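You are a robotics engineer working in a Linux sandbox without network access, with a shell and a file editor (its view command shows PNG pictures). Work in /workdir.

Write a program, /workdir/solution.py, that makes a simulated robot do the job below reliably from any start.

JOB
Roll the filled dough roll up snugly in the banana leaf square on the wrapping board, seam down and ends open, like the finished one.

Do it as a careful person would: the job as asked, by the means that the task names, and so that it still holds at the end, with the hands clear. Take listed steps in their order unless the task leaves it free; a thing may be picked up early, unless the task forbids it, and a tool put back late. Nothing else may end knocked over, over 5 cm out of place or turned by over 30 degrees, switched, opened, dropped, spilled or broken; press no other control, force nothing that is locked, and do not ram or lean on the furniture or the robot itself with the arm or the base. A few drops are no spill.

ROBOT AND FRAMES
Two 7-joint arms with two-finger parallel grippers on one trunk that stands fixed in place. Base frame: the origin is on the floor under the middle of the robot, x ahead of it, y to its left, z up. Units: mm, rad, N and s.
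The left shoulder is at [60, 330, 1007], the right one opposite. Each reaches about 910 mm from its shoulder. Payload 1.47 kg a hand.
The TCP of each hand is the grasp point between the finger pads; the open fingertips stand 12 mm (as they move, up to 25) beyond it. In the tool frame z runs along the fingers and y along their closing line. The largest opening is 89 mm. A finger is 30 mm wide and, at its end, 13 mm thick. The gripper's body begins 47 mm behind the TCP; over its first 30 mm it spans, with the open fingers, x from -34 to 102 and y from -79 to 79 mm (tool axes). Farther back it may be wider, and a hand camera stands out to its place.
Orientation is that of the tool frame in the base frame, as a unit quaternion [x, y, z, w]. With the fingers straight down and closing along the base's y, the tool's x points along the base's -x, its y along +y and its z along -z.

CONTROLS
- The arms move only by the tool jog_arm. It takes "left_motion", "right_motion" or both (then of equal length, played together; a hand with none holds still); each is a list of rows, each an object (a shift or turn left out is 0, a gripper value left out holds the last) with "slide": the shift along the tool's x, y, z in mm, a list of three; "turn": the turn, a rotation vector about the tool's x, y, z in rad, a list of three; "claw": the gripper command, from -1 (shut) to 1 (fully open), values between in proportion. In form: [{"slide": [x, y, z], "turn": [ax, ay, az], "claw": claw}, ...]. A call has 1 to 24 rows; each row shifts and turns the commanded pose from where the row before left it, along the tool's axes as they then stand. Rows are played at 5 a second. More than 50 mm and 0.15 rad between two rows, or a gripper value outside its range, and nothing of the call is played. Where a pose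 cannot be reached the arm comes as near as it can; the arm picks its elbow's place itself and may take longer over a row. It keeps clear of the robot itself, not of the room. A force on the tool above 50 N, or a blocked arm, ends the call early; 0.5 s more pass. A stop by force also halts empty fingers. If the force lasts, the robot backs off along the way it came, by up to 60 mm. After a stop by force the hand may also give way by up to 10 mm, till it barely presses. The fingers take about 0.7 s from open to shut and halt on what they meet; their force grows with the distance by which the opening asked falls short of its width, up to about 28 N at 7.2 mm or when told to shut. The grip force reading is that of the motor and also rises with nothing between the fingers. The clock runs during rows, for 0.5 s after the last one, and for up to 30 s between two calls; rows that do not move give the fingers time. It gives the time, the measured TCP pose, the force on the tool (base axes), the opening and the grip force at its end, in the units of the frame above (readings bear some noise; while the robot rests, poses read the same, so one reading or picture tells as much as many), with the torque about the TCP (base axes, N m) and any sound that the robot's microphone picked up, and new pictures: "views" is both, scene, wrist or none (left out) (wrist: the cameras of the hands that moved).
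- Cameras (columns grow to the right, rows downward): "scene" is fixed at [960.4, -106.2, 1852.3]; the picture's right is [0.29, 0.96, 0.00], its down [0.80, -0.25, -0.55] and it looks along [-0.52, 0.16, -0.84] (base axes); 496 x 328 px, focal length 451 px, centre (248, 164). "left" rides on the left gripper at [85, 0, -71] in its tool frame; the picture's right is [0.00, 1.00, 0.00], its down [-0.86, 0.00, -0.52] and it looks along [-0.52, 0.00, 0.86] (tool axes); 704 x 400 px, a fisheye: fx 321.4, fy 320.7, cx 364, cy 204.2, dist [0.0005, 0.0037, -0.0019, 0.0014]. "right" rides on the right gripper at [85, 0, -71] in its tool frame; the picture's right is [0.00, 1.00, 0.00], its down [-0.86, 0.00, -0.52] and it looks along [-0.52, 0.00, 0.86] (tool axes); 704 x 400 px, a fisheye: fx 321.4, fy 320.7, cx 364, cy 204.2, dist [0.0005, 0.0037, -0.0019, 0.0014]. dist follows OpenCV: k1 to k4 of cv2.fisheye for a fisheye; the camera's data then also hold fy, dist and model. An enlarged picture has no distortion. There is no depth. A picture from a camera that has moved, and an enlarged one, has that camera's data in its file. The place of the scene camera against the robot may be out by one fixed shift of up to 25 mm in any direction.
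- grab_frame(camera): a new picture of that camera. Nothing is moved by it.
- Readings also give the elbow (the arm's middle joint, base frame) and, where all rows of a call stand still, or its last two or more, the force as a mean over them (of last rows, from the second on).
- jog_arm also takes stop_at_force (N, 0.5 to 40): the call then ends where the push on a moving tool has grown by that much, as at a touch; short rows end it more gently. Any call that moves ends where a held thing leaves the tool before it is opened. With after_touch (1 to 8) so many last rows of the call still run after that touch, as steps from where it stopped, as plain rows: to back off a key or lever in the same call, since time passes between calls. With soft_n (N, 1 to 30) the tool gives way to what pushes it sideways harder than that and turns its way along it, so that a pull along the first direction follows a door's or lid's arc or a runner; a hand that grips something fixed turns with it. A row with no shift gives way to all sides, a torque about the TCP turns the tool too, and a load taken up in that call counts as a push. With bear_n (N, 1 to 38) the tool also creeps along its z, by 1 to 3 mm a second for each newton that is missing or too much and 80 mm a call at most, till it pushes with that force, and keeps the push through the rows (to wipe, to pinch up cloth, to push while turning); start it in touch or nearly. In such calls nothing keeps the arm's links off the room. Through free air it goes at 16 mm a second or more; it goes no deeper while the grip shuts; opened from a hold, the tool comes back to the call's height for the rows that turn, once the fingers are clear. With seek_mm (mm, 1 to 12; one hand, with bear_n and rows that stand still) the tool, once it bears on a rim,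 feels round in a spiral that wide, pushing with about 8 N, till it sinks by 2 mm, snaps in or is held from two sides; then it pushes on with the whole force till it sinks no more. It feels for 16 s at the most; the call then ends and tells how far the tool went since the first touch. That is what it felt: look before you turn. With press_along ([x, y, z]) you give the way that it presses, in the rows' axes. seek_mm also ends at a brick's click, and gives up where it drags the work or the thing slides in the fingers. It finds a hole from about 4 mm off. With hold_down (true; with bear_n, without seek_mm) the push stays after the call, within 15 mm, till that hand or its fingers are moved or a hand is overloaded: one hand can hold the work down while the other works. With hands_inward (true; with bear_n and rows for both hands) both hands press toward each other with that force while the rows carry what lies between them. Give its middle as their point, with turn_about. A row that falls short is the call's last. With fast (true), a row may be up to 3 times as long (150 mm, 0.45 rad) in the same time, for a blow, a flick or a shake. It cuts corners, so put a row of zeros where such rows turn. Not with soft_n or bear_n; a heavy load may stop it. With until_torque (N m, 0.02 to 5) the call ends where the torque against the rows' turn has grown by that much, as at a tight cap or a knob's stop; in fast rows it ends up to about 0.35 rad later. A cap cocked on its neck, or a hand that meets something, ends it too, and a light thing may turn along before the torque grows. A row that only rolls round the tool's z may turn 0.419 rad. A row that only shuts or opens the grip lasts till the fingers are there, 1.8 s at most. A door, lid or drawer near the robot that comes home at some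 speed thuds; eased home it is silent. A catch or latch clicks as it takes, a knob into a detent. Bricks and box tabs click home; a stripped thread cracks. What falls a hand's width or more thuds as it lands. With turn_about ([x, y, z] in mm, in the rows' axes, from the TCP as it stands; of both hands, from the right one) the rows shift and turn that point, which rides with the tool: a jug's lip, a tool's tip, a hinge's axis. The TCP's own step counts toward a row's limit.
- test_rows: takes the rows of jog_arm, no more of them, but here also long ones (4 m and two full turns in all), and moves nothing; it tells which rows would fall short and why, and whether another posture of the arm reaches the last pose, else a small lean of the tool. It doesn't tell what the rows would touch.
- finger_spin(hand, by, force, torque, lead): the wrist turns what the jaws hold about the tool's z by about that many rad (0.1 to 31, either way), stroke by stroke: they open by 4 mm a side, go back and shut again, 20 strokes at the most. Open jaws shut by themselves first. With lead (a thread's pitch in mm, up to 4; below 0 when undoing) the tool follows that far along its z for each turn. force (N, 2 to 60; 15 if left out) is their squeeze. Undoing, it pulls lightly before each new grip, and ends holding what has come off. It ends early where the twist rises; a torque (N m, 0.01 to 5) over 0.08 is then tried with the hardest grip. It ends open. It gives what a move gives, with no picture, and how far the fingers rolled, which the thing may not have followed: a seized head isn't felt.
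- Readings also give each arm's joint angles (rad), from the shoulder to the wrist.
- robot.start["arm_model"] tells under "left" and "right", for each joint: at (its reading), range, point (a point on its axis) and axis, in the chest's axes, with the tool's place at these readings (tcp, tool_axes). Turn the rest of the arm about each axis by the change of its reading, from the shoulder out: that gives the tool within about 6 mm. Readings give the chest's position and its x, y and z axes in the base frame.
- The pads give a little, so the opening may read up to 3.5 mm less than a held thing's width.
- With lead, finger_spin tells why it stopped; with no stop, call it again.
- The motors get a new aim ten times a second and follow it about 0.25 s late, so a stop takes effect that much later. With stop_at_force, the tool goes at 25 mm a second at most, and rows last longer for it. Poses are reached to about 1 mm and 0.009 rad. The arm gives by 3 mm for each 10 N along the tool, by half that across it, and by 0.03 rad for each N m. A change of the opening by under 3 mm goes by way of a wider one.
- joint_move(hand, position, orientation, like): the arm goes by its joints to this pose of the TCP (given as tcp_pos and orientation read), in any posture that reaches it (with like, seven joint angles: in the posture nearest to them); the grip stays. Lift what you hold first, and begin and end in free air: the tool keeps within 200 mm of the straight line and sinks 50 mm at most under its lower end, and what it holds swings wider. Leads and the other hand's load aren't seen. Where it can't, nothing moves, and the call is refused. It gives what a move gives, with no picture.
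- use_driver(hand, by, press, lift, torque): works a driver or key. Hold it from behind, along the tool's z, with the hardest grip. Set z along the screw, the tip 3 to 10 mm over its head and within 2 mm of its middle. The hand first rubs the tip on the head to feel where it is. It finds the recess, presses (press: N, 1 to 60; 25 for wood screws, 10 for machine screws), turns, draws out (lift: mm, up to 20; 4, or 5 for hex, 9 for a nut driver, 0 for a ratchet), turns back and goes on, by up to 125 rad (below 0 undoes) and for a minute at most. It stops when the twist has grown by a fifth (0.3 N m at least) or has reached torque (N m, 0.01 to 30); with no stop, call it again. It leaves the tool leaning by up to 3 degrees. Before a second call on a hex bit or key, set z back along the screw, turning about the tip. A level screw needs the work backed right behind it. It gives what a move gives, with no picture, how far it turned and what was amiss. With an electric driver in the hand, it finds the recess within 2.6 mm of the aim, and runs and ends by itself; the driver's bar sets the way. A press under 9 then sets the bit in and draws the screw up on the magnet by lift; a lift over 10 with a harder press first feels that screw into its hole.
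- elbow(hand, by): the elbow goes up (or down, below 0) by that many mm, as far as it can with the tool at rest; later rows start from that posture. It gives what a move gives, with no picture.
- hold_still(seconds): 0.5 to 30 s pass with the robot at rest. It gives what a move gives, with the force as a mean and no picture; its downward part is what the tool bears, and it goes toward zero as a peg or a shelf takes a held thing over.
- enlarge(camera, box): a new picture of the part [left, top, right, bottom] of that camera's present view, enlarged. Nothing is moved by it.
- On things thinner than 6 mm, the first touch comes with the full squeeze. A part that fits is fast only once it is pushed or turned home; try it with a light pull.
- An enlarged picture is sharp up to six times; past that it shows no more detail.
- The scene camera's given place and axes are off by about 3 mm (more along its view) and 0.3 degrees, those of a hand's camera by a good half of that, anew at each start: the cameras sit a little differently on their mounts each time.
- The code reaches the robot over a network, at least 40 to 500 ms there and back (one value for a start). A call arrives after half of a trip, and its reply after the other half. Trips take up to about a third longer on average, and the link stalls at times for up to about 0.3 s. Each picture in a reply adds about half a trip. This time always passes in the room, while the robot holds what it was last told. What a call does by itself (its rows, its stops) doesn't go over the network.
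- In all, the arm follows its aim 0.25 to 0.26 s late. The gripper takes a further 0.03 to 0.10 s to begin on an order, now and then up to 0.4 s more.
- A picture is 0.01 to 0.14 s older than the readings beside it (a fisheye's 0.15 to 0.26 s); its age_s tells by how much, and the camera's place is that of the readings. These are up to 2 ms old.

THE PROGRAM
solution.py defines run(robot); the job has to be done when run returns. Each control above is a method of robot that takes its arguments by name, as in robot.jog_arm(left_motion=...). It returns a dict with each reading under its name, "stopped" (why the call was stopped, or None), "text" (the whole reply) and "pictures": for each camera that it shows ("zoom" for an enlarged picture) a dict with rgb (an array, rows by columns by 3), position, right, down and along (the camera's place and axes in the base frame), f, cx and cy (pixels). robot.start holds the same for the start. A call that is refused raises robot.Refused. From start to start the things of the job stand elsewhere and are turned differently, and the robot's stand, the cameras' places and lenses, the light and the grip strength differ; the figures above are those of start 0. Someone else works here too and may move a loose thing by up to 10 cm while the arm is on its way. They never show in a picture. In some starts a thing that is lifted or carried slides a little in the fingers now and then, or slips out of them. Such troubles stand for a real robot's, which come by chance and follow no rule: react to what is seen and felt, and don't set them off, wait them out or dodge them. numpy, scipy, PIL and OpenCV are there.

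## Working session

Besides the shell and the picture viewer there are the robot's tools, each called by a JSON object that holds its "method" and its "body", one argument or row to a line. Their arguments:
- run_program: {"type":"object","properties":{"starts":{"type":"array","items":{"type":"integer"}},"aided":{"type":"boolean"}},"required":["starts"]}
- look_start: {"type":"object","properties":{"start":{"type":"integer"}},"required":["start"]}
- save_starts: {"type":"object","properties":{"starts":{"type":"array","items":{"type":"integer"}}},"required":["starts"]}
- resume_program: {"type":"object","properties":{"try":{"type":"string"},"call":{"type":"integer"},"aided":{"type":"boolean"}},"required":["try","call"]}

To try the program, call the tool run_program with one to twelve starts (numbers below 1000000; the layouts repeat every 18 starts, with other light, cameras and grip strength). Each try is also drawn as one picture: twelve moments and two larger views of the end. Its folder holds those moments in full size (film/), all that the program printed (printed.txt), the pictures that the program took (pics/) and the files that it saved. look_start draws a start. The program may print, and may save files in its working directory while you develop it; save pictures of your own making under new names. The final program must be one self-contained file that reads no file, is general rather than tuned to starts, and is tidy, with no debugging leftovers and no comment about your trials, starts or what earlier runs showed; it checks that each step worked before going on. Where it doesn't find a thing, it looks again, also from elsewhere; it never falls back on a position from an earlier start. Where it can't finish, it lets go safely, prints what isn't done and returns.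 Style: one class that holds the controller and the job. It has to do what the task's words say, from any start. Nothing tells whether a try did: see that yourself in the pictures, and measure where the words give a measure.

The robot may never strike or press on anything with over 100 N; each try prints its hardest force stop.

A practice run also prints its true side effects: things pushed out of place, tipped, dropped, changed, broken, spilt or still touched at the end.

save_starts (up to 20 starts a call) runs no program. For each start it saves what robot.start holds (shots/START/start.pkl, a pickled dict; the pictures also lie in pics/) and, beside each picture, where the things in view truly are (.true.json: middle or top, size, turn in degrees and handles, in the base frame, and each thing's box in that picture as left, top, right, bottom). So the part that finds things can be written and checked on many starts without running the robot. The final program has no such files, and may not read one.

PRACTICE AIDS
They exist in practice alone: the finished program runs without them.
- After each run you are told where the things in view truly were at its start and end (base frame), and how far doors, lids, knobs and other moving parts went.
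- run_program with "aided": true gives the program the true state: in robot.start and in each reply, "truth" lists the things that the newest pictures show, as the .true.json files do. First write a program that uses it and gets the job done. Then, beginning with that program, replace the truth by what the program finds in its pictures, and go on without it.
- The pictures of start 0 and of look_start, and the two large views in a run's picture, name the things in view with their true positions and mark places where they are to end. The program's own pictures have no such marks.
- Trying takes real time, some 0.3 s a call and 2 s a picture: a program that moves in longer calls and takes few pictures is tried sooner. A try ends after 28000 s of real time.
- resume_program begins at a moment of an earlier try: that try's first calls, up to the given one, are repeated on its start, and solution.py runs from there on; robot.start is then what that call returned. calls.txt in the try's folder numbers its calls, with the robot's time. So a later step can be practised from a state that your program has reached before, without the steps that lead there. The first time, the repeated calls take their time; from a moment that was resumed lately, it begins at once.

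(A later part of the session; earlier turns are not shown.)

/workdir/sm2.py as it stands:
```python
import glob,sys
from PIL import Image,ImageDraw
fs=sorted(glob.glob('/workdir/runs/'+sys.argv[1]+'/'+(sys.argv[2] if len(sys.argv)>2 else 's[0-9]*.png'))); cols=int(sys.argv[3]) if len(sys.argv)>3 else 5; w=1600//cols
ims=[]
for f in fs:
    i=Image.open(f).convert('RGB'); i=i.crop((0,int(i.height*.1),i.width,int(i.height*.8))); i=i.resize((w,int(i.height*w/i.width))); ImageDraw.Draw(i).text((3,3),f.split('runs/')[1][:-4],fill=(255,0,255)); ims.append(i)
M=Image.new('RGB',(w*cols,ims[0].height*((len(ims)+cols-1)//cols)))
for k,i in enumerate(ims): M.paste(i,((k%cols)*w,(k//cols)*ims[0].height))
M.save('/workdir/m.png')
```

{"method": "run_program", "body": {
  "starts": [3,6],
  "aided": true
}}

```text
start 3: the program ran to its end; ended at 196 s after 130 calls; force stops 0; side effects: none; picture: runs/040_start3/film.png
truly, at the start (base frame, mm): banana leaf square middle [662.0, -61.0, 818.0]; filled dough roll middle [514.0, 119.0, 813.0], turned 112.0 degrees; blue saucer middle [489.0, 130.0, 808.0], turned 115.0 degrees; wrapping board middle [664.0, -59.0, 809.0], turned -44.0 degrees; starch tub lid middle [728.0, 163.0, 897.0], turned 135.0 degrees
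truly, at the end (base frame, mm): banana leaf square middle [649.0, -80.0, 826.0]; filled dough roll middle [653.0, -76.0, 827.0], turned 143.0 degrees; blue saucer middle [489.0, 130.0, 808.0], turned 115.0 degrees; wrapping board middle [664.0, -59.0, 809.0], turned -44.0 degrees; starch tub lid middle [728.0, 163.0, 897.0], turned 135.0 degrees; starch tub middle [728.0, 163.0, 850.0], turned 135.0 degrees; finished leaf roll middle [817.0, -237.0, 815.0], turned -53.0 degrees; white saucer middle [817.0, -237.0, 808.0], turned 135.0 degrees; bean tub lid middle [824.0, 279.0, 897.0], turned 135.0 degrees; bean tub middle [824.0, 279.0, 850.0], turned 135.0 degrees
 0
survey leaf [-20.   -1.2   0. ] 0.4 dough [38.4 -0.4  9. ] -1
clamped  t 66 (23 -60 31) (131 -62 0) (22 55 47) (133 54 0) top 50 | D [39.8 -2.9 10. ] y1 t6 | tip [25.7 -0.6  5.3] w 25.7 Fz 0.5 0.1
turned   t 79 (-25 -55 -3) (87 -59 48) (-21 60 -2) (87 56 32) top 50 | D [71.7  1.5 13. ] y0 t18 | tip [59.9 -0.6  6. ] w 24.3 Fz -0.2 0.0
opened   t 82 (-28 -57 -5) (90 -59 41) (-26 58 -4) (89 56 45) top 45 | D [70.3  1.6  9. ] y2 t6 | tip [18.8 -0.7  5.4] w 69.5 Fz 0.1 0.3
kept     t102 (-28 -57 -5) (83 -58 6) (-26 58 -4) (85 57 4) top 33 | D [70.3  1.6  9. ] y2 t5 | tip [-3.2 -9.3 61.2] w 69.5 Fz -0.1 -0.4
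over     t122 (52 -58 10) (90 -55 73) (50 57 13) (85 57 4) top 79 | D [70.3  1.6  9. ] y2 t5 | tip [59.7 -0.1 25.2] w 79.5 Fz 0.7 0.2
on       t125 (56 -58 6) (108 -54 65) (51 57 8) (88 57 7) top 78 | D [70.3  1.6  9. ] y2 t5 | tip [68.3  0.4 24.4] w 79.5 Fz 0.6 0.4
let      t135 (52 -58 11) (121 -58 11) (49 57 5) (121 57 12) top 26 | D [70.3  1.6  9. ] y2 t5 | tip [68.2  0.4 24.3] w 79.5 Fz 0.0 0.1
shut     t140 (51 -58 8) (122 -58 3) (50 57 6) (123 57 6) top 20 | D [70.3  1.6  9. ] y2 t5 | tip [73.7 -2.9 21. ] w 1.3 Fz -0.6 0.4
handed   t145 (51 -58 9) (122 -59 7) (50 57 6) (121 57 9) top 22 | D [70.3  1.6  9. ] y2 t5 | tip [37.4  0.5 23.7] w 40.4 Fz 0.2 0.8
low      t148 (51 -58 9) (122 -59 8) (50 57 6) (121 57 10) top 23 | D [70.3  1.6  9. ] y2 t5 | tip [37.7 -0.6  6.8] w 40.4 Fz 0.0 -0.2
squashed t152 (54 -57 14) (122 -59 2) (54 58 8) (123 59 4) top 21 | D [70.3  1.6  9. ] y1 t5 | tip [54.4 -0.   7.1] w 27.4 Fz 0.3 -0.2
wiped    t156 (56 -57 8) (127 -56 0) (55 58 9) (126 59 2) top 19 | D [70.3  1.6  9. ] y1 t5 | tip [55.8 -0.   5.7] w 33.8 Fz 1.2 -0.3
round    t161 (58 -56 11) (127 -55 1) (57 58 11) (126 60 1) top 21 | D [71.7  1.5  9. ] y0 t0 | tip [57.1  1.6  5.4] w 31.6 Fz 0.1 0.4
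gripped  t164 (57 -58 11) (121 -61 0) (57 57 11) (124 54 0) top 22 | D [70.2  0.2 10. ] y1 t2 | tip [56.8  0.1  6.2] w 26.7 Fz -0.5 0.1
hanging  t178 (96 -64 2) (122 -53 24) (76 49 0) (111 62 33) top 63 | D [99.9 -0.4 43. ] y2 t39 | tip [94.2 -0.7 30.5] w 26.7 Fz -0.3 -0.2
trailing t183 (66 -65 1) (110 -54 15) (53 49 1) (102 61 13) top 44 | D [92.8 -1.7 24. ] y1 t33 | tip [85.4 -1.3 12.9] w 26.7 Fz -0.2 0.8
down     t189 (48 -65 4) (105 -43 21) (27 48 2) (90 63 5) top 23 | D [69.5  0.9 11. ] y0 t2 | tip [56.8  0.7  8.4] w 26.3 Fz 1.3 -0.1
end      t195 (56 -72 2) (113 -44 23) (14 35 1) (87 62 7) top 25 | D [75.1 -3.5  9. ] y7 t4 | tip [48.7 -0.4 70.9] w 46.0 Fz -0.2 0.9

start 6: the program ran to its end; ended at 194 s after 132 calls; force stops 0; side effects: none; picture: runs/040_start6/film.png
truly, at the start (base frame, mm): banana leaf square middle [628.0, -74.0, 818.0]; filled dough roll middle [356.0, 176.0, 808.0], turned -162.0 degrees; blue saucer middle [435.0, 74.0, 808.0], turned 135.0 degrees; wrapping board middle [630.0, -72.0, 809.0], turned -47.0 degrees; starch tub lid middle [693.0, 127.0, 897.0], turned 135.0 degrees; steel mixing bowl middle [615.0, 332.0, 845.0], turned 135.0 degrees; starch tub middle [693.0, 127.0, 850.0], turned 135.0 degrees; finished leaf roll middle [781.0, -272.0, 815.0], turned -53.0 degrees; white saucer middle [781.0, -272.0, 808.0], turned 135.0 degrees
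truly, at the end (base frame, mm): banana leaf square middle [620.0, -81.0, 829.0]; filled dough roll middle [617.0, -90.0, 827.0], turned -48.0 degrees; blue saucer middle [435.0, 74.0, 808.0], turned 135.0 degrees; wrapping board middle [630.0, -72.0, 809.0], turned -47.0 degrees; starch tub lid middle [693.0, 127.0, 897.0], turned 135.0 degrees; starch tub middle [693.0, 127.0, 850.0], turned 135.0 degrees; finished leaf roll middle [781.0, -272.0, 815.0], turned -53.0 degrees; white saucer middle [781.0, -272.0, 808.0], turned 135.0 degrees; steel mixing bowl middle [615.0, 332.0, 845.0], turned 135.0 degrees; bean tub lid middle [788.0, 244.0, 897.0], turned 135.0 degrees; bean tub middle [788.0, 244.0, 850.0], turned 135.0 degrees
.7  9. ] y0 t0 | tip [26.3  0.1  5.2] w 25.8 Fz 2.4 -0.3
   hold? True 22 25.1 9.2 stopped in row 3 (right hand): the held thing left the tool; the commanded pose is now the measured one t 79.6
turned   t 82 (-19 -59 -1) (90 -60 24) (-17 57 0) (90 54 25) top 50 | D [71.7  1.1  9. ] y1 t1 | tip [59.5  0.3  5.9] w 25.1 Fz 1.4 -1.0
opened   t 84 (-20 -59 -1) (96 -61 46) (-17 57 -1) (91 53 51) top 51 | D [71.7  1.1  9. ] y1 t4 | tip [17.3 -0.1  5.2] w 70.3 Fz -0.9 0.6
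kept     t103 (-21 -57 -1) (84 -61 8) (-17 57 0) (88 54 5) top 27 | D [71.   0.4  9. ] y0 t1 | tip [-1.7 -7.9 60.6] w 70.3 Fz 0.3 0.4
over     t123 (47 -61 7) (84 -61 53) (47 54 7) (88 54 4) top 65 | D [71.7  1.1  9. ] y1 t1 | tip [62.1  0.5 24.5] w 79.8 Fz 0.6 0.7
on       t126 (48 -61 4) (98 -62 35) (48 55 9) (87 56 4) top 62 | D [70.9  1.8  9. ] y-3 t2 | tip [68.7 -1.6 22.2] w 79.8 Fz -0.1 -0.4
let      t135 (48 -61 11) (100 -62 16) (48 55 9) (103 52 13) top 21 | D [70.9  1.8  9. ] y-3 t2 | tip [68.7 -0.8 22.8] w 79.8 Fz 0.1 0.3
shut     t141 (48 -61 5) (101 -57 15) (42 55 9) (94 59 15) top 21 | D [70.9  1.8  9. ] y-3 t1 | tip [75.3  1.3 21.3] w 1.1 Fz 1.4 0.0
handed   t145 (35 -60 13) (89 -59 7) (27 55 12) (87 55 5) top 50 | D [70.9  1.8  9. ] y-3 t1 | tip [37.2 -0.6 23.7] w 40.0 Fz -0.3 -0.4
low      t148 (25 -59 3) (86 -59 11) (24 55 4) (85 56 5) top 37 | D [68.8  2.4  9. ] y-4 t6 | tip [38.  -1.1  7. ] w 40.0 Fz -0.2 -0.2
squashed t152 (33 -60 2) (94 -57 6) (28 54 7) (87 58 5) top 35 | D [73.7  3.3  9. ] y-1 t6 | tip [58.2  0.7  6.7] w 27.1 Fz -0.6 -0.1
wiped    t156 (35 -63 5) (97 -58 9) (27 52 6) (86 56 5) top 39 | D [75.2  2.   9. ] y0 t10 | tip [58.7  0.4  5.7] w 32.1 Fz 0.0 0.0
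round    t161 (41 -62 14) (100 -57 3) (33 54 15) (85 57 4) top 40 | D [72.3  3.3  9. ] y0 t10 | tip [58.3  0.7  5.4] w 30.6 Fz 1.7 -0.1
gripped  t163 (41 -62 15) (101 -55 12) (34 54 10) (82 57 8) top 50 | D [71.6  2.5 10. ] y0 t8 | tip [58.4 -0.2  6.1] w 26.6 Fz 0.8 0.3
hanging  t177 (64 -52 63) (139 -52 61) (79 61 48) (131 63 57) top 76 | D [99.4 -2.8 45. ] y2 t48 | tip [95.7 -0.1 31.7] w 26.4 Fz -0.2 -0.7
trailing t181 (58 -52 48) (130 -52 37) (73 61 32) (125 64 32) top 52 | D [90.9 -1.7 24. ] y2 t41 | tip [84.5  0.6 11.8] w 26.4 Fz 0.3 0.1
down     t188 (63 -59 14) (110 -53 9) (42 52 5) (107 63 8) top 50 | D [71.8 -3.1 11. ] y0 t9 | tip [58.4  0.5  7.4] w 26.6 Fz -0.4 0.0
end      t193 (64 -59 13) (122 -52 11) (44 53 9) (107 63 10) top 47 | D [73.2 -3.1  9. ] y-1 t2 | tip [48.4 -0.1 70. ] w 46.4 Fz -0.2 0.6
```

```bash
cd /workdir; python3 sm2.py '040*' 's*.png' 6
```

```text
(no output)
```

View /workdir/m.png

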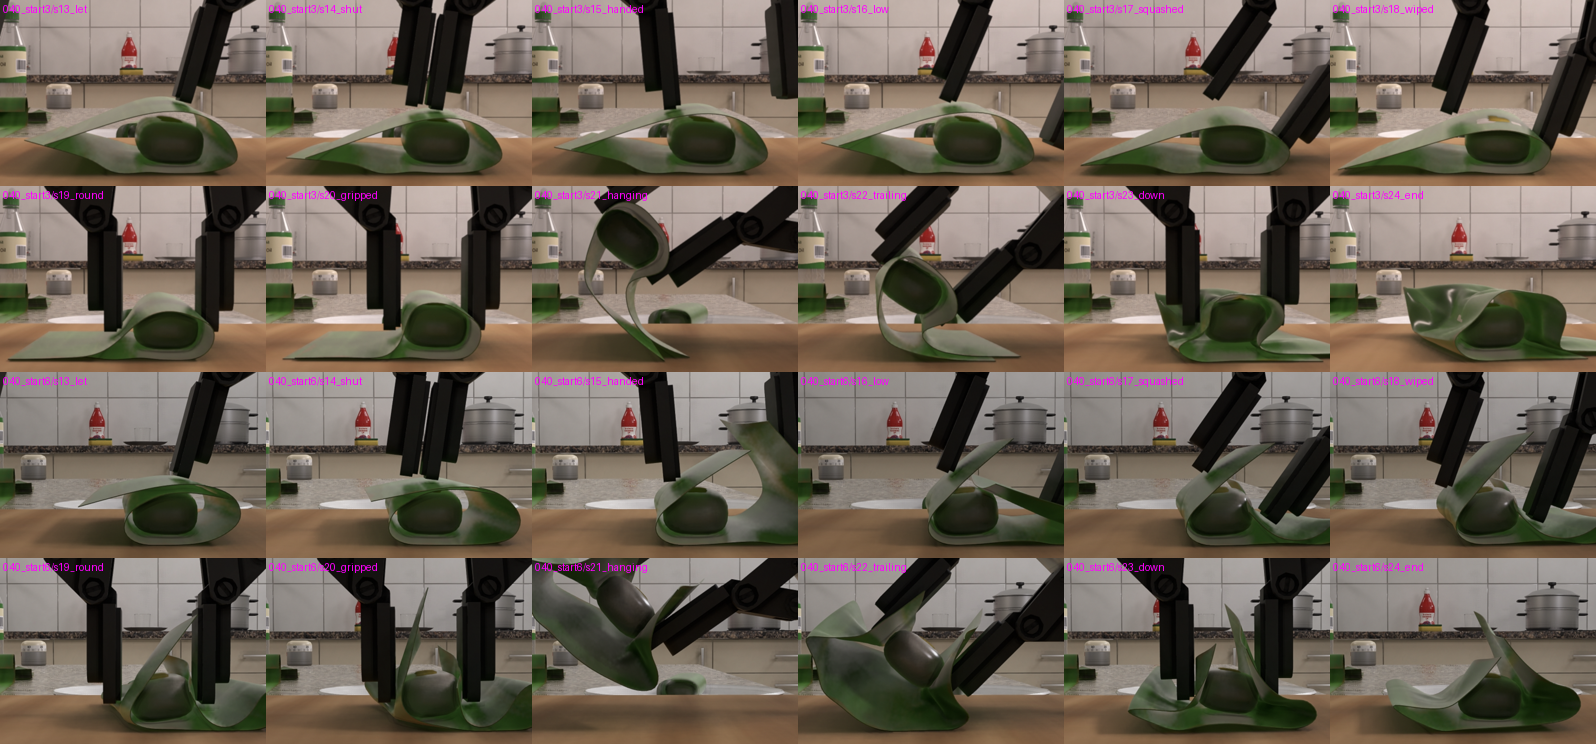

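```bash
cd /workdir; cat src/a_head.py; cat src/b_motion.py
```

```text
"""Rolls the filled dough roll up in the banana leaf square, seam down and ends open.

The work is described in the board's frame: u runs from the board's near edge away from
the robot, v along that edge to the left, z up from the board's top.

1. The dough is laid across the leaf, and the leaf is slid till it overhangs the near edge.
2. The short flap is scooped up and held against the dough, and both are turned half round.
3. The short flap is laid over the dough; the left hand keeps it down.
4. The long flap is scooped up, rolled over the short one and drawn tight.
5. The roll is lifted a little and set down on the free end, which its weight then holds.
"""
import cv2
import numpy as np
from scipy import ndimage, optimize
from scipy.spatial.transform import Rotation

UP = np.array([0.0, 0.0, 1.0])
COUNTER_Z = 800.0
BOARD_Z = 818.0
BOARD_SIZE = (190.0, 260.0)
LEAF_SIZE = (150.0, 115.0)
DOUGH_SIZE = (26.0, 72.0, 17.0)
SHORT_FLAP = 58.0      # leaf between its near edge and the middle of the dough
OVERHANG = 20.0        # leaf beyond the board's edge, for a finger to get under
ASIDE = -8.0           # the right hand works this far off the middle, to leave the left room
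NEAR, MIDDLE, FAR = -1, 0, 1
LEFT_REST = np.array([330.0, 520.0, 1150.0])
WRIST_OVER = (1.0, -0.3, 0.0, 2.9, 1.6, -0.9, 0.9)
LEFT_POSTURE = (0.2, 0.2, 0.25, 2.5, -0.5, -0.7, -1.4)


class Setback(Exception):
    """A step did not come out as it should."""


def unit(vector):
    return np.asarray(vector, float) / np.linalg.norm(vector)


def heading(angle):
    return np.array([np.cos(angle), np.sin(angle), 0.0])


def wrap(angle, period=2 * np.pi):
    return (angle + period / 2) % period - period / 2


def tool_axes(along, closing):
    """Orientation with the fingers pointing `along` and closing on the line `closing`."""
    z = unit(along)
    y = unit(closing - z * (closing @ z))
    return np.column_stack([np.cross(y, z), y, z])


def tip_reach(width):
    """How far the fingertips stand beyond the TCP at this opening."""
    return np.sqrt(55.0 ** 2 - (width / 2 - 9.0) ** 2) - 29.0


class LeafRoller:
    def __init__(self, robot):
        self.robot = robot
        self.last = robot.start
        self.rest_axes = self.pose("left")[1]
        self.spin = np.pi / 2          # heading of the right hand's closing line, unwrapped
        self.origin = None             # the board's frame
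        self.yaw = None
        self.turned = False            # right hand half a turn round, camera on its right
        self.left_at_work = False


    # ------------------------------------------------------------------ moving

    def pose(self, hand):
        return (np.array(self.last[hand + "_tcp_pos"], float),
                Rotation.from_quat(self.last[hand + "_orientation"]).as_matrix())

    def rows(self, hand, path, step, turn):
        """The rows that lead from the measured pose through (position, axes, opening) poses."""
        position, axes = self.pose(hand)
        rows = []
        for goal, goal_axes, width in path:
            twist = Rotation.from_matrix(axes.T @ goal_axes).as_rotvec()
            count = int(max(1, np.ceil(np.linalg.norm(goal - position) / step),
                            np.ceil(np.linalg.norm(twist) / turn)))
            for _ in range(count):
                row = {"slide": (axes.T @ (goal - position) / count).tolist(),
                       "turn": (twist / count).tolist()}
                if width is not None:
                    row["claw"] = float(np.clip(width / 44.5 - 1, -1, 1))
                rows.append(row)
                axes = axes @ Rotation.from_rotvec(twist / count).as_matrix()
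            position, axes = goal, goal_axes
        return rows

    def can_reach(self, hand, path):
        reply = self.robot.test_rows(**{hand + "_motion": self.rows(hand, path, 1000.0, 3.0)})
        return "would fall short" not in reply["text"]

    def move(self, hand, path, step=40.0, turn=0.14, wait=1, **options):
        """Goes through the poses; gives the reason of a stop, if there was one."""
        rows = self.rows(hand, path, step, turn) + [{"slide": [0, 0, 0]}] * wait
        for first in range(0, len(rows), 24):
            self.last = self.robot.jog_arm(**{hand + "_motion": rows[first:first + 24]}, **options)
            if self.last["stopped"]:
                return self.last["stopped"]
        if np.linalg.norm(self.pose(hand)[0] - path[-1][0]) > 12:
            return "out of reach"
        return None

    def go(self, hand, path, settle=False, **options):
        """Like move, for a path that has to be played to its end."""
        stopped = self.move(hand, path, **options)
        if settle and not stopped:
            stopped = self.move(hand, path[-1:])
        if stopped:
            raise Setback("the %s hand was stopped: %s" % (hand, stopped))

    def swing(self, hand, goal, posture):
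        position, axes, _ = goal
        self.last = self.robot.joint_move(
            hand=hand, position=position.tolist(), like=list(posture),
            orientation=Rotation.from_matrix(axes).as_quat().tolist())
        if self.last["stopped"]:
            raise Setback("the %s arm was stopped: %s" % (hand, self.last["stopped"]))

    def upright(self, tips, spin, width):
        """Right-hand path to fingers straight down, closing along the heading `spin`.

        The wrist can't turn round and round, so the way from the last heading is spelled out.
        """
        start = self.pose("right")[0]
        goal = tips + UP * tip_reach(width)
        count = int(abs(spin - self.spin) / 1.2) + 1
        path = [(start + (goal - start) * share,
                 tool_axes(-UP, heading(self.spin + (spin - self.spin) * share)), width)
                for share in np.linspace(0, 1, count + 1)[1:]]
        self.spin = spin
        return path

    # ------------------------------------------------------------------ the board's frame

    def direction(self, u, v, z):
        return u * heading(self.yaw) + v * heading(self.yaw + np.pi / 2) + z * UP

    def point(self, u, v, z):
        return self.origin + self.direction(u, v, z)

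    def local(self, point):
        offset = np.asarray(point, float) - self.origin
        return np.array([offset @ heading(self.yaw), offset @ heading(self.yaw + np.pi / 2),
                         offset[2]])

    def finger(self, side, u, z, lean, width, v=0.0):
        """Right-hand pose with the inner tip edge of one finger (or their middle) at u, v, z.

        The fingers close along u; a positive lean tilts the hand toward the robot, in degrees.
        """
        lean = np.radians(lean)
        along = self.direction(np.sin(lean), 0, -np.cos(lean))
        across = self.direction(np.cos(lean), 0, np.sin(lean))
        position = self.point(u, v, z) - side * across * width / 2 - along * tip_reach(width)
        return position, tool_axes(along, -across if self.turned else across), width

    def stroke(self, side, points, v=0.0, pace=3.0):
        """Poses that lead a fingertip slowly through (u, z, lean, opening) points."""
        points = np.array(points, float)
        path = []
        for start, goal in zip(points, points[1:]):
            du, dz, dlean, dwidth = np.abs(goal - start)
            count = int(np.ceil(max(np.hypot(du, dz), dlean / 1.5, dwidth / 2, 0.1) / pace))
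            path += [self.finger(side, *(start + (goal - start) * (i + 1) / count), v=v)
                     for i in range(count)]
        return path

    def trace(self, side, points, v=0.0, pace=3.0):
        """Plays a stroke piece by piece, each from the measured pose, so errors don't add up."""
        for piece in zip(points, points[1:]):
            self.go("right", self.stroke(side, piece, v, pace), wait=0)

    def left_finger(self, u, v, z):
        """Left-hand pose, shut and reaching in from the left, its lower tip edge at u, v, z."""
        slant = np.radians(60)
        along = self.direction(0, -np.sin(slant), -np.cos(slant))
        across = self.direction(0, -np.cos(slant), np.sin(slant))
        return self.point(u, v, z) + 7 * across - along * tip_reach(0), tool_axes(along, -across), 0
```

```bash
cd /workdir; cat src/d_job.py; cat src/x_aided.py; ls; ls runs | tail -20
```

```text
    # ------------------------------------------------------------------ laying out

    def holding(self, asked):
        return (self.last["right_grip_width"] > asked + 1.0
                and self.last["right_gripper_force"] > 2.5)

    def carry(self, path, asked, **options):
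        """Moves with something in the right hand; tells whether it is still there."""
        for goal in path:
            for _ in range(3):
                stopped = self.move("right", [goal], **options)
                if not self.holding(asked):
                    return False
                if not stopped:
                    break
            else:
                raise Setback("the right hand was stopped: %s" % stopped)
        return True

    def nearest_spin(self, angle):
        """Of the two headings of a closing line, the one that suits the right wrist."""
        middle = self.yaw - np.radians(50)
        return middle + wrap(angle - middle, np.pi)

    def pick_dough(self):
        centre, angle = self.locate_dough()
        spin = self.nearest_spin(angle)
        self.go("right", self.upright(centre + UP * 16, spin, 44), step=20, settle=True)
        self.go("right", self.upright(centre - UP * 3, spin, 44), step=5)
        self.go("right", self.upright(centre - UP * 3, spin, 30)
                + self.upright(centre - UP * 3, spin, 22), wait=2)
        lifted = np.array([centre[0], centre[1], BOARD_Z + 40])
        return self.holding(22) and self.carry(self.upright(lifted, spin, 22), 22, step=15)

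    def lay_dough(self):
        """Brings the dough to its place on the leaf; tells whether it got there in the hand."""
        for _ in range(3):
            edge, angle = self.leaf
            place = edge + SHORT_FLAP * heading(angle)
            if not self.carry(self.upright(place + UP * 40, angle, 22), 22, step=25):
                return False
            self.look_at_leaf()
            if np.linalg.norm(self.leaf[0] - edge) < 10:
                break
        edge, angle = self.leaf
        place = edge + SHORT_FLAP * heading(angle)
        if not self.carry(self.upright(place + UP * 16, angle, 22), 22, step=10):
            return False
        self.move("right", self.upright(place + UP * 5.5, angle, 22), step=3, wait=1)
        self.go("right", self.upright(place + UP * 5.5, angle, 36), wait=2)
        self.go("right", self.upright(place + UP * 45, angle, 36), step=15)
        return True

    def slide_leaf(self):
        """Two fingertips draw the leaf square to the board and out over its near edge."""
        edge, angle = self.leaf
        reach = SHORT_FLAP + 40
        start = edge + reach * heading(angle)
        goal = self.point(reach - OVERHANG, np.clip(self.local(edge)[1], -15, 15), 0)
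        self.go("right", self.upright(start + UP * 45, angle - np.pi / 2, 60), step=30)
        self.go("right", self.upright(start + UP * 6, self.spin, 60), step=15, settle=True)
        if not self.move("right", self.upright(start - UP * 5, self.spin, 60), step=1,
                         stop_at_force=2):
            raise Setback("the fingertips did not find the board")
        goal[2] = self.pose("right")[0][2] - tip_reach(60)
        self.go("right", self.upright(goal, self.yaw - np.pi / 2, 60), step=4, turn=0.05, wait=1,
                bear_n=2.5)
        self.go("right", self.upright(goal + UP * 45, self.spin, 60), step=10)

    def lay_out(self):
        """Ends with the dough across the overhanging leaf; gives the dough's u."""
        for _ in range(12):
            dough = self.survey()
            edge, angle = self.leaf
            if dough is not None:
                offset = dough[0] - edge
                flap, aside = offset @ heading(angle), offset @ heading(angle + np.pi / 2)
                skew = np.degrees(wrap(dough[1] - angle, np.pi))
            if dough is None or abs(flap - SHORT_FLAP) > 1.5 or abs(aside) > 4 or abs(skew) > 3:
                if not (self.pick_dough() and self.lay_dough()):
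                    print("The dough is not in the hand; looking for it again.")
                    position, axes = self.pose("right")
                    self.go("right", [(position + UP * 50, axes, 44)], step=20)
            elif (abs(self.local(edge)[0] + OVERHANG) > 3 or abs(self.local(edge)[1]) > 30
                  or abs(angle - self.yaw) > np.radians(1.5)):
                self.slide_leaf()
            else:
                self.origin = self.point(0, self.local(dough[0])[1], 0)
                return self.local(dough[0])[0]
        raise Setback("the dough and the leaf could not be laid out")

    # ------------------------------------------------------------------ rolling

    def scoop(self, width):
        """Puts the near finger under the overhanging flap and lifts it over the board's edge."""
        self.go("right", [self.finger(NEAR, -35, 60, 40, width),
                          self.finger(NEAR, -33, 10, 55, width)], step=20)
        self.go("right", [self.finger(NEAR, -31, -8.5, 55, width)], step=6, settle=True)
        self.trace(NEAR, [(-31, -8.5, 55, width), (-6, -8.5, 55, width), (-4, 7, 55, width)])

    def half_turn(self, u, z, width):
        """Path that turns the right hand round on the spot, one way or back."""
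        self.turned = not self.turned
        return self.upright(self.point(u, 0, z), self.yaw - np.pi * self.turned, width)

    def raise_short_flap(self, c):
        """Holds the short flap against the dough and turns both; gives the dough's new u."""
        self.scoop(70)
        self.trace(NEAR, [(-4, 7, 55, 70), (c - 33, 9, 55, 70), (c - 28, 8, 25, 60),
                          (c - 24, 5, 0, 46), (c - 13.5, 4.5, 0, 27), (c - 11, 4.5, 0, 22)])
        if not self.holding(22):
            raise Setback("the fingers missed the dough")
        self.note("clamped")
        goal = LEAF_SIZE[0] - SHORT_FLAP - OVERHANG
        held = (self.carry([self.finger(MIDDLE, c, 7, 0, 22),
                            self.finger(MIDDLE, goal - 20, 7, 0, 22)], 22, step=8)
                and self.carry(self.half_turn(goal - 20, 7, 22), 22)
                and self.carry([self.finger(MIDDLE, goal, 7, 0, 22)], 22, step=6))
        if not held:
            raise Setback("the dough slipped from the fingers")
        self.move("right", [self.finger(MIDDLE, goal, 5, 0, 22)])
        self.note("turned")
        return goal

    def fold_short_flap(self, c):
        """Lays the short flap over the dough and leaves the left hand keeping it there."""
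        self.go("right", self.stroke(FAR, [(c + 11, 5, 0, 22), (c + 15, 5, 0, 40),
                                           (c + 17, 6, 0, 70)]))
        self.note("opened")
        c = self.dough_u()
        self.go("right", self.stroke(FAR, [(c + 18, 6, 0, 70), (c + 19, 17, 0, 70)])
                + [self.finger(FAR, c + 19, 18, 0, 70, ASIDE / 2)])
        self.trace(FAR, [(c + 19, 19, 0, 70), (c + 13, 24, 0, 70), (c + 3, 23, 0, 70),
                         (c - 5, 20.5, 0, 70)], ASIDE)
        self.bring_left(c + 10)
        self.go("left", [self.left_finger(c + 10, 19, 42)], step=15, settle=True)
        self.go("left", [self.left_finger(c + 10, 19, 19.5)], step=4)
        self.go("right", [self.finger(FAR, c - 4, 60, 0, 70, ASIDE)], step=10)
        self.note("kept")
        return c

    def roll_long_flap(self, c):
        """Rolls the long flap over the short one, while the left hand gives way to it."""
        self.go("right", [self.finger(NEAR, -35, 90, 10, 80)])
        if not self.can_reach("right", [self.finger(NEAR, -33, 10, 55, 80),
                                        self.finger(NEAR, -31, -8.5, 55, 80)]):
            self.swing("right", self.finger(NEAR, -35, 90, 40, 80), WRIST_OVER)
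        self.scoop(80)
        self.trace(NEAR, [(-4, 7, 55, 80), (c - 48, 9, 55, 80), (c - 38, 21, 45, 80),
                          (c - 25, 28, 30, 80), (c - 14, 27, 20, 80), (c - 11, 25, 20, 80)])
        self.note("over")
        self.go("left", [self.left_finger(c + 15, 40, 19.5)], step=5)
        self.trace(NEAR, [(c - 11, 25, 20, 80), (c - 2, 23, 15, 80)])
        self.note("on")
        self.go("left", [self.left_finger(c + 20, 62, 26), self.left_finger(c + 25, 95, 50)],
                step=8)
        self.rest_left()
        self.note("let")

    def grip_roll(self, c):
        """The far finger takes the flap over and draws it tight; the roll ends in the jaws."""
        self.trace(NEAR, [(c - 2, 23, 15, 80), (c + 3, 21, 8, 80), (c + 3, 21, 8, 2)])
        self.note("shut")
        self.trace(FAR, [(c + 5, 21.3, 8, 2), (c + 5, 20.5, -5, 2), (c + 5, 20.5, -5, 40)])
        self.note("handed")
        self.trace(FAR, [(c + 5, 20.5, -5, 40), (c + 5, 22, 23, 40)])
        self.note("low")
        self.trace(NEAR, [(c - 31.8, 6.4, 23, 40), (c - 14.5, 6.5, 35, 27)], pace=2.0)
        self.note("squashed")
        self.trace(NEAR, [(c - 14.5, 6.5, 35, 27), (c - 14, 6, 30, 30), (c - 14, 6, 20, 33)], pace=2.0)
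        self.note("wiped")
        self.trace(NEAR, [(c - 14, 6, 20, 33), (c - 14, 6, 9, 32), (c - 14, 6.5, 0, 31)], pace=2.0)
        self.note("round")
        self.trace(NEAR, [(c - 14, 6.5, 0, 31), (c - 12, 6.5, 0, 24)], pace=2.0)
        if not self.holding(24):
            raise Setback("the fingers missed the roll")
        self.note("gripped")

    def set_on_seam(self, c):
        """Lifts the roll till its free end hangs, and lays it down on that end."""
        held = (self.carry([self.finger(MIDDLE, c + 1, 20, 0, 24),
                            self.finger(MIDDLE, c + 15, 42, 0, 24)], 24, step=6)
                and self.carry(self.half_turn(c + 15, 42, 24), 24)
                and self.carry([self.finger(NEAR, c + 25, 32, 55, 24)], 24, step=6, turn=0.1))
        if not held:
            raise Setback("the roll slipped from the fingers")
        self.note("hanging")
        self.trace(NEAR, [(c + 25, 32, 55, 24), (c + 25, 20, 55, 24), (c + 15, 13, 45, 24)])
        self.note("trailing")
        self.trace(NEAR, [(c + 15, 13, 45, 24), (c + 5, 10, 20, 24),
            (c - 2, 9, 0, 24), (c - 10, 8.5, 0, 24), (c - 12, 7, 0, 24)])
        self.note("down")
        self.go("right", [self.finger(MIDDLE, c, 7, 0, 30), self.finger(MIDDLE, c, 7, 0, 46)],
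                wait=3)
        self.go("right", [self.finger(MIDDLE, c, 70, 0, 46)], step=8)
        self.note("end")

    def bring_left(self, u):
        self.go("left", [self.pose("left") + (0,)])
        self.swing("left", self.left_finger(u, 130, 100), LEFT_POSTURE)
        self.left_at_work = True

    def rest_left(self):
        if self.left_at_work:
            u = self.local(self.pose("left")[0])[0]
            self.go("left", [self.left_finger(u, 130, 100)], step=20)
            self.swing("left", (LEFT_REST, self.rest_axes, 0), self.rest_posture)
            self.left_at_work = False

    def work(self):
        self.go("left", [(LEFT_REST, self.rest_axes, None)])
        self.rest_posture = self.last["left_joint angles"]
        self.find_board()
        c = self.lay_out()
        c = self.raise_short_flap(c)
        c = self.fold_short_flap(c)
        self.roll_long_flap(c)
        self.grip_roll(c)
        self.set_on_seam(c)
import pickle
from PIL import Image
class Dev(LeafRoller):
    k=0; side=False
    def truth(self,cam='right',tag=None):
        r=self.robot.grab_frame(camera=cam); T={t['name']:t for t in r.get('truth') or []}
        self.pic=r['pictures'][cam]; self.T=T
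        if tag:
            pickle.dump(dict(pic=self.pic,truth=T,origin=self.origin,yaw=self.yaw,tcp=self.pose('right'),w=self.last['right_grip_width']),open('k%02d_%s.pkl'%(self.k,tag),'wb')); self.k+=1
        return T
    def holding(self,asked):
        h=super().holding(asked)
        if not h or self.last['stopped']: print('   hold?',h,asked,self.last['right_grip_width'],self.last['right_gripper_force'],self.last['stopped'],'t',self.last['clock'])
        return h
    def dough_u(self): return self.local(self.T['filled dough roll']['centre'])[0]
    def setboard(self,b):
        a=wrap(np.radians(b['yaw'])+np.pi/2-0.4,np.pi)+0.4; self.yaw=a; self.origin=np.array([*b['centre'][:2],818.])-95*heading(a)
    def setleaf(self,t):
        c=np.array(t['corners'],float); e=max([c[1]-c[0]+c[2]-c[3],c[2]-c[1]+c[3]-c[0]],key=np.linalg.norm); a=self.yaw+wrap(np.arctan2(e[1],e[0])-self.yaw,np.pi)
        m=c.mean(0); m[2]=818; self.leaf=(m-75*heading(a),a)
    def find_board(self):
        T={t['name']:t for t in self.robot.start['truth']}; self.T0=T
        c=np.array(T['banana leaf square']['corners'],float); e=max([c[1]-c[0],c[2]-c[1]],key=np.linalg.norm); self.yaw=wrap(np.arctan2(e[1],e[0])-0.4,np.pi)+0.4
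        self.setleaf(T['banana leaf square']); self.dough=np.array(T['filled dough roll']['centre'])
    def look_at_leaf(self):
        self.setleaf(self.truth(tag='carry')['banana leaf square'])
    def survey(self):
        edge,a=self.leaf
        self.turned=False
        self.go('right',self.upright(edge+60*heading(a)+UP*100,self.yaw,89),wait=2)
        T=self.truth(tag='survey'); self.setboard(T['wrapping board']); self.setleaf(T['banana leaf square'])
        d=T.get('filled dough roll')
        if d: self.dough=np.array(d['centre'])
        if d and d['centre'][2]>822:
            print('survey leaf',self.local(self.leaf[0]).round(1),round(np.degrees(self.leaf[1]-self.yaw),1),'dough',self.local(d['centre']).round(1),round(np.degrees(wrap(np.radians(d['yaw']+90)-self.yaw,np.pi))))
            return np.array(d['centre']),np.radians(d['yaw']+90)
    def locate_dough(self):
        spin=self.spin
        for i in range(2):
            self.go('right',self.upright(np.array([*self.dough[:2],818+70.]),spin,70),wait=2)
            d=self.truth(tag='dough')['filled dough roll']; self.dough=np.array(d['centre']); spin=self.nearest_spin(np.radians(d['yaw']+90))
        return self.dough,np.radians(d['yaw']+90)
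    def note(self,tag):
        T=self.truth(tag=tag); t=T.get('banana leaf square'); d=T.get('filled dough roll'); s='%-8s t%3d '%(tag,self.last['clock'])
        if t: s+=' '.join('(%.0f %.0f %.0f)'%tuple(p) for p in sorted([self.local(c) for c in t['corners']],key=lambda p:(p[1]>0,p[0])))+' top %d'%(t['top_z']-818)
        if d: s+=' | D %s y%d t%d'%(self.local(d['centre']).round(1),np.degrees(wrap(np.radians(d['yaw']+90)-self.yaw,np.pi)).round(),d['tilt'])
        B=np.column_stack([heading(self.yaw),heading(self.yaw+np.pi/2),UP])
        print(s,'| tip',(self.local(self.pose('right')[0]+self.pose('right')[1][:,2]*tip_reach(self.last['right_grip_width'])+(self.pose('right')[1][:,1]*(1 if self.turned else -1))*self.last['right_grip_width']/2)).round(1),'w',self.last['right_grip_width'],'Fz',self.last['right_ft_force'][2],self.last['left_ft_force'][2],flush=True)
        if self.side: self.snap(tag)
    def rest_left(self):
        u=self.local(self.pose('left')[0])[0]
        self.go("left", [self.left_finger(u, 130, 100)], step=20)
        R=tool_axes(self.direction(0,-np.cos(.6),-np.sin(.6)),self.direction(1,0,0)); p=self.point(85,290,30)-R@np.array([85,0,-71.])
        try:
            self.swing('left',(p+UP*100,R,0),(0.134,-0.492,0.185,2.883,-1.185,-0.487,-2.215)); self.go('left',[(p,R,89)],step=25,wait=3); self.side=True
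            self.eye=self.robot.grab_frame(camera='left')['pictures']['left']
        except Exception as e: print('no side view',e)
    def snap(self,tag,u=85,z=22,rad=55):
        cam=self.eye; d=self.point(u,0,z)-cam['position']; x,y,zz=d@cam['right'],d@cam['down'],d@cam['along']; r=np.hypot(x,y)+1e-9; t=np.arctan2(r,zz)
        px,py=cam['cx']+cam['f']*t*x/r,cam['cy']+cam['f']*t*y/r; R=rad*cam['f']/np.linalg.norm(d)
        pic=self.robot.enlarge(camera='left',box=[int(px-R),int(py-.7*R),int(px+R),int(py+.7*R)])['pictures']['zoom']
        Image.fromarray(np.ascontiguousarray(pic['rgb'][::-1,::-1])).save('s%02d_%s.png'%(self.k,tag))
def run(robot):
    d=Dev(robot)
    try: d.work()
    except Setback as e: print('SETBACK',e); d.note('fail')
__pycache__
all_scene.png
build.sh
e1.py
e10.py
e11.py
e12.py
e13.py
e14.py
e15.py
e16.py
e17.py
e18.py
e19.py
e2.py
e20.py
e21.py
e22.py
e23.py
e3.py
e4.py
e5.py
e6.py
e7.py
e8.py
e9.py
kin.py
km.py
lib.py
m.png
m1.png
mont.py
ov.py
pics
post.py
reach.py
runs
shots
sm.py
sm2.py
solution.py
src
start0
strip.py
t1.py
027_start17
028_start17
029_start17
030_start17
031_start17
032_start17
033_start17
034_start0
034_start8
035_start0
035_start8
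036_start8
037_start0
037_start10
038_start10
038_start3
039_start3
039_start6
040_start3
040_start6
```

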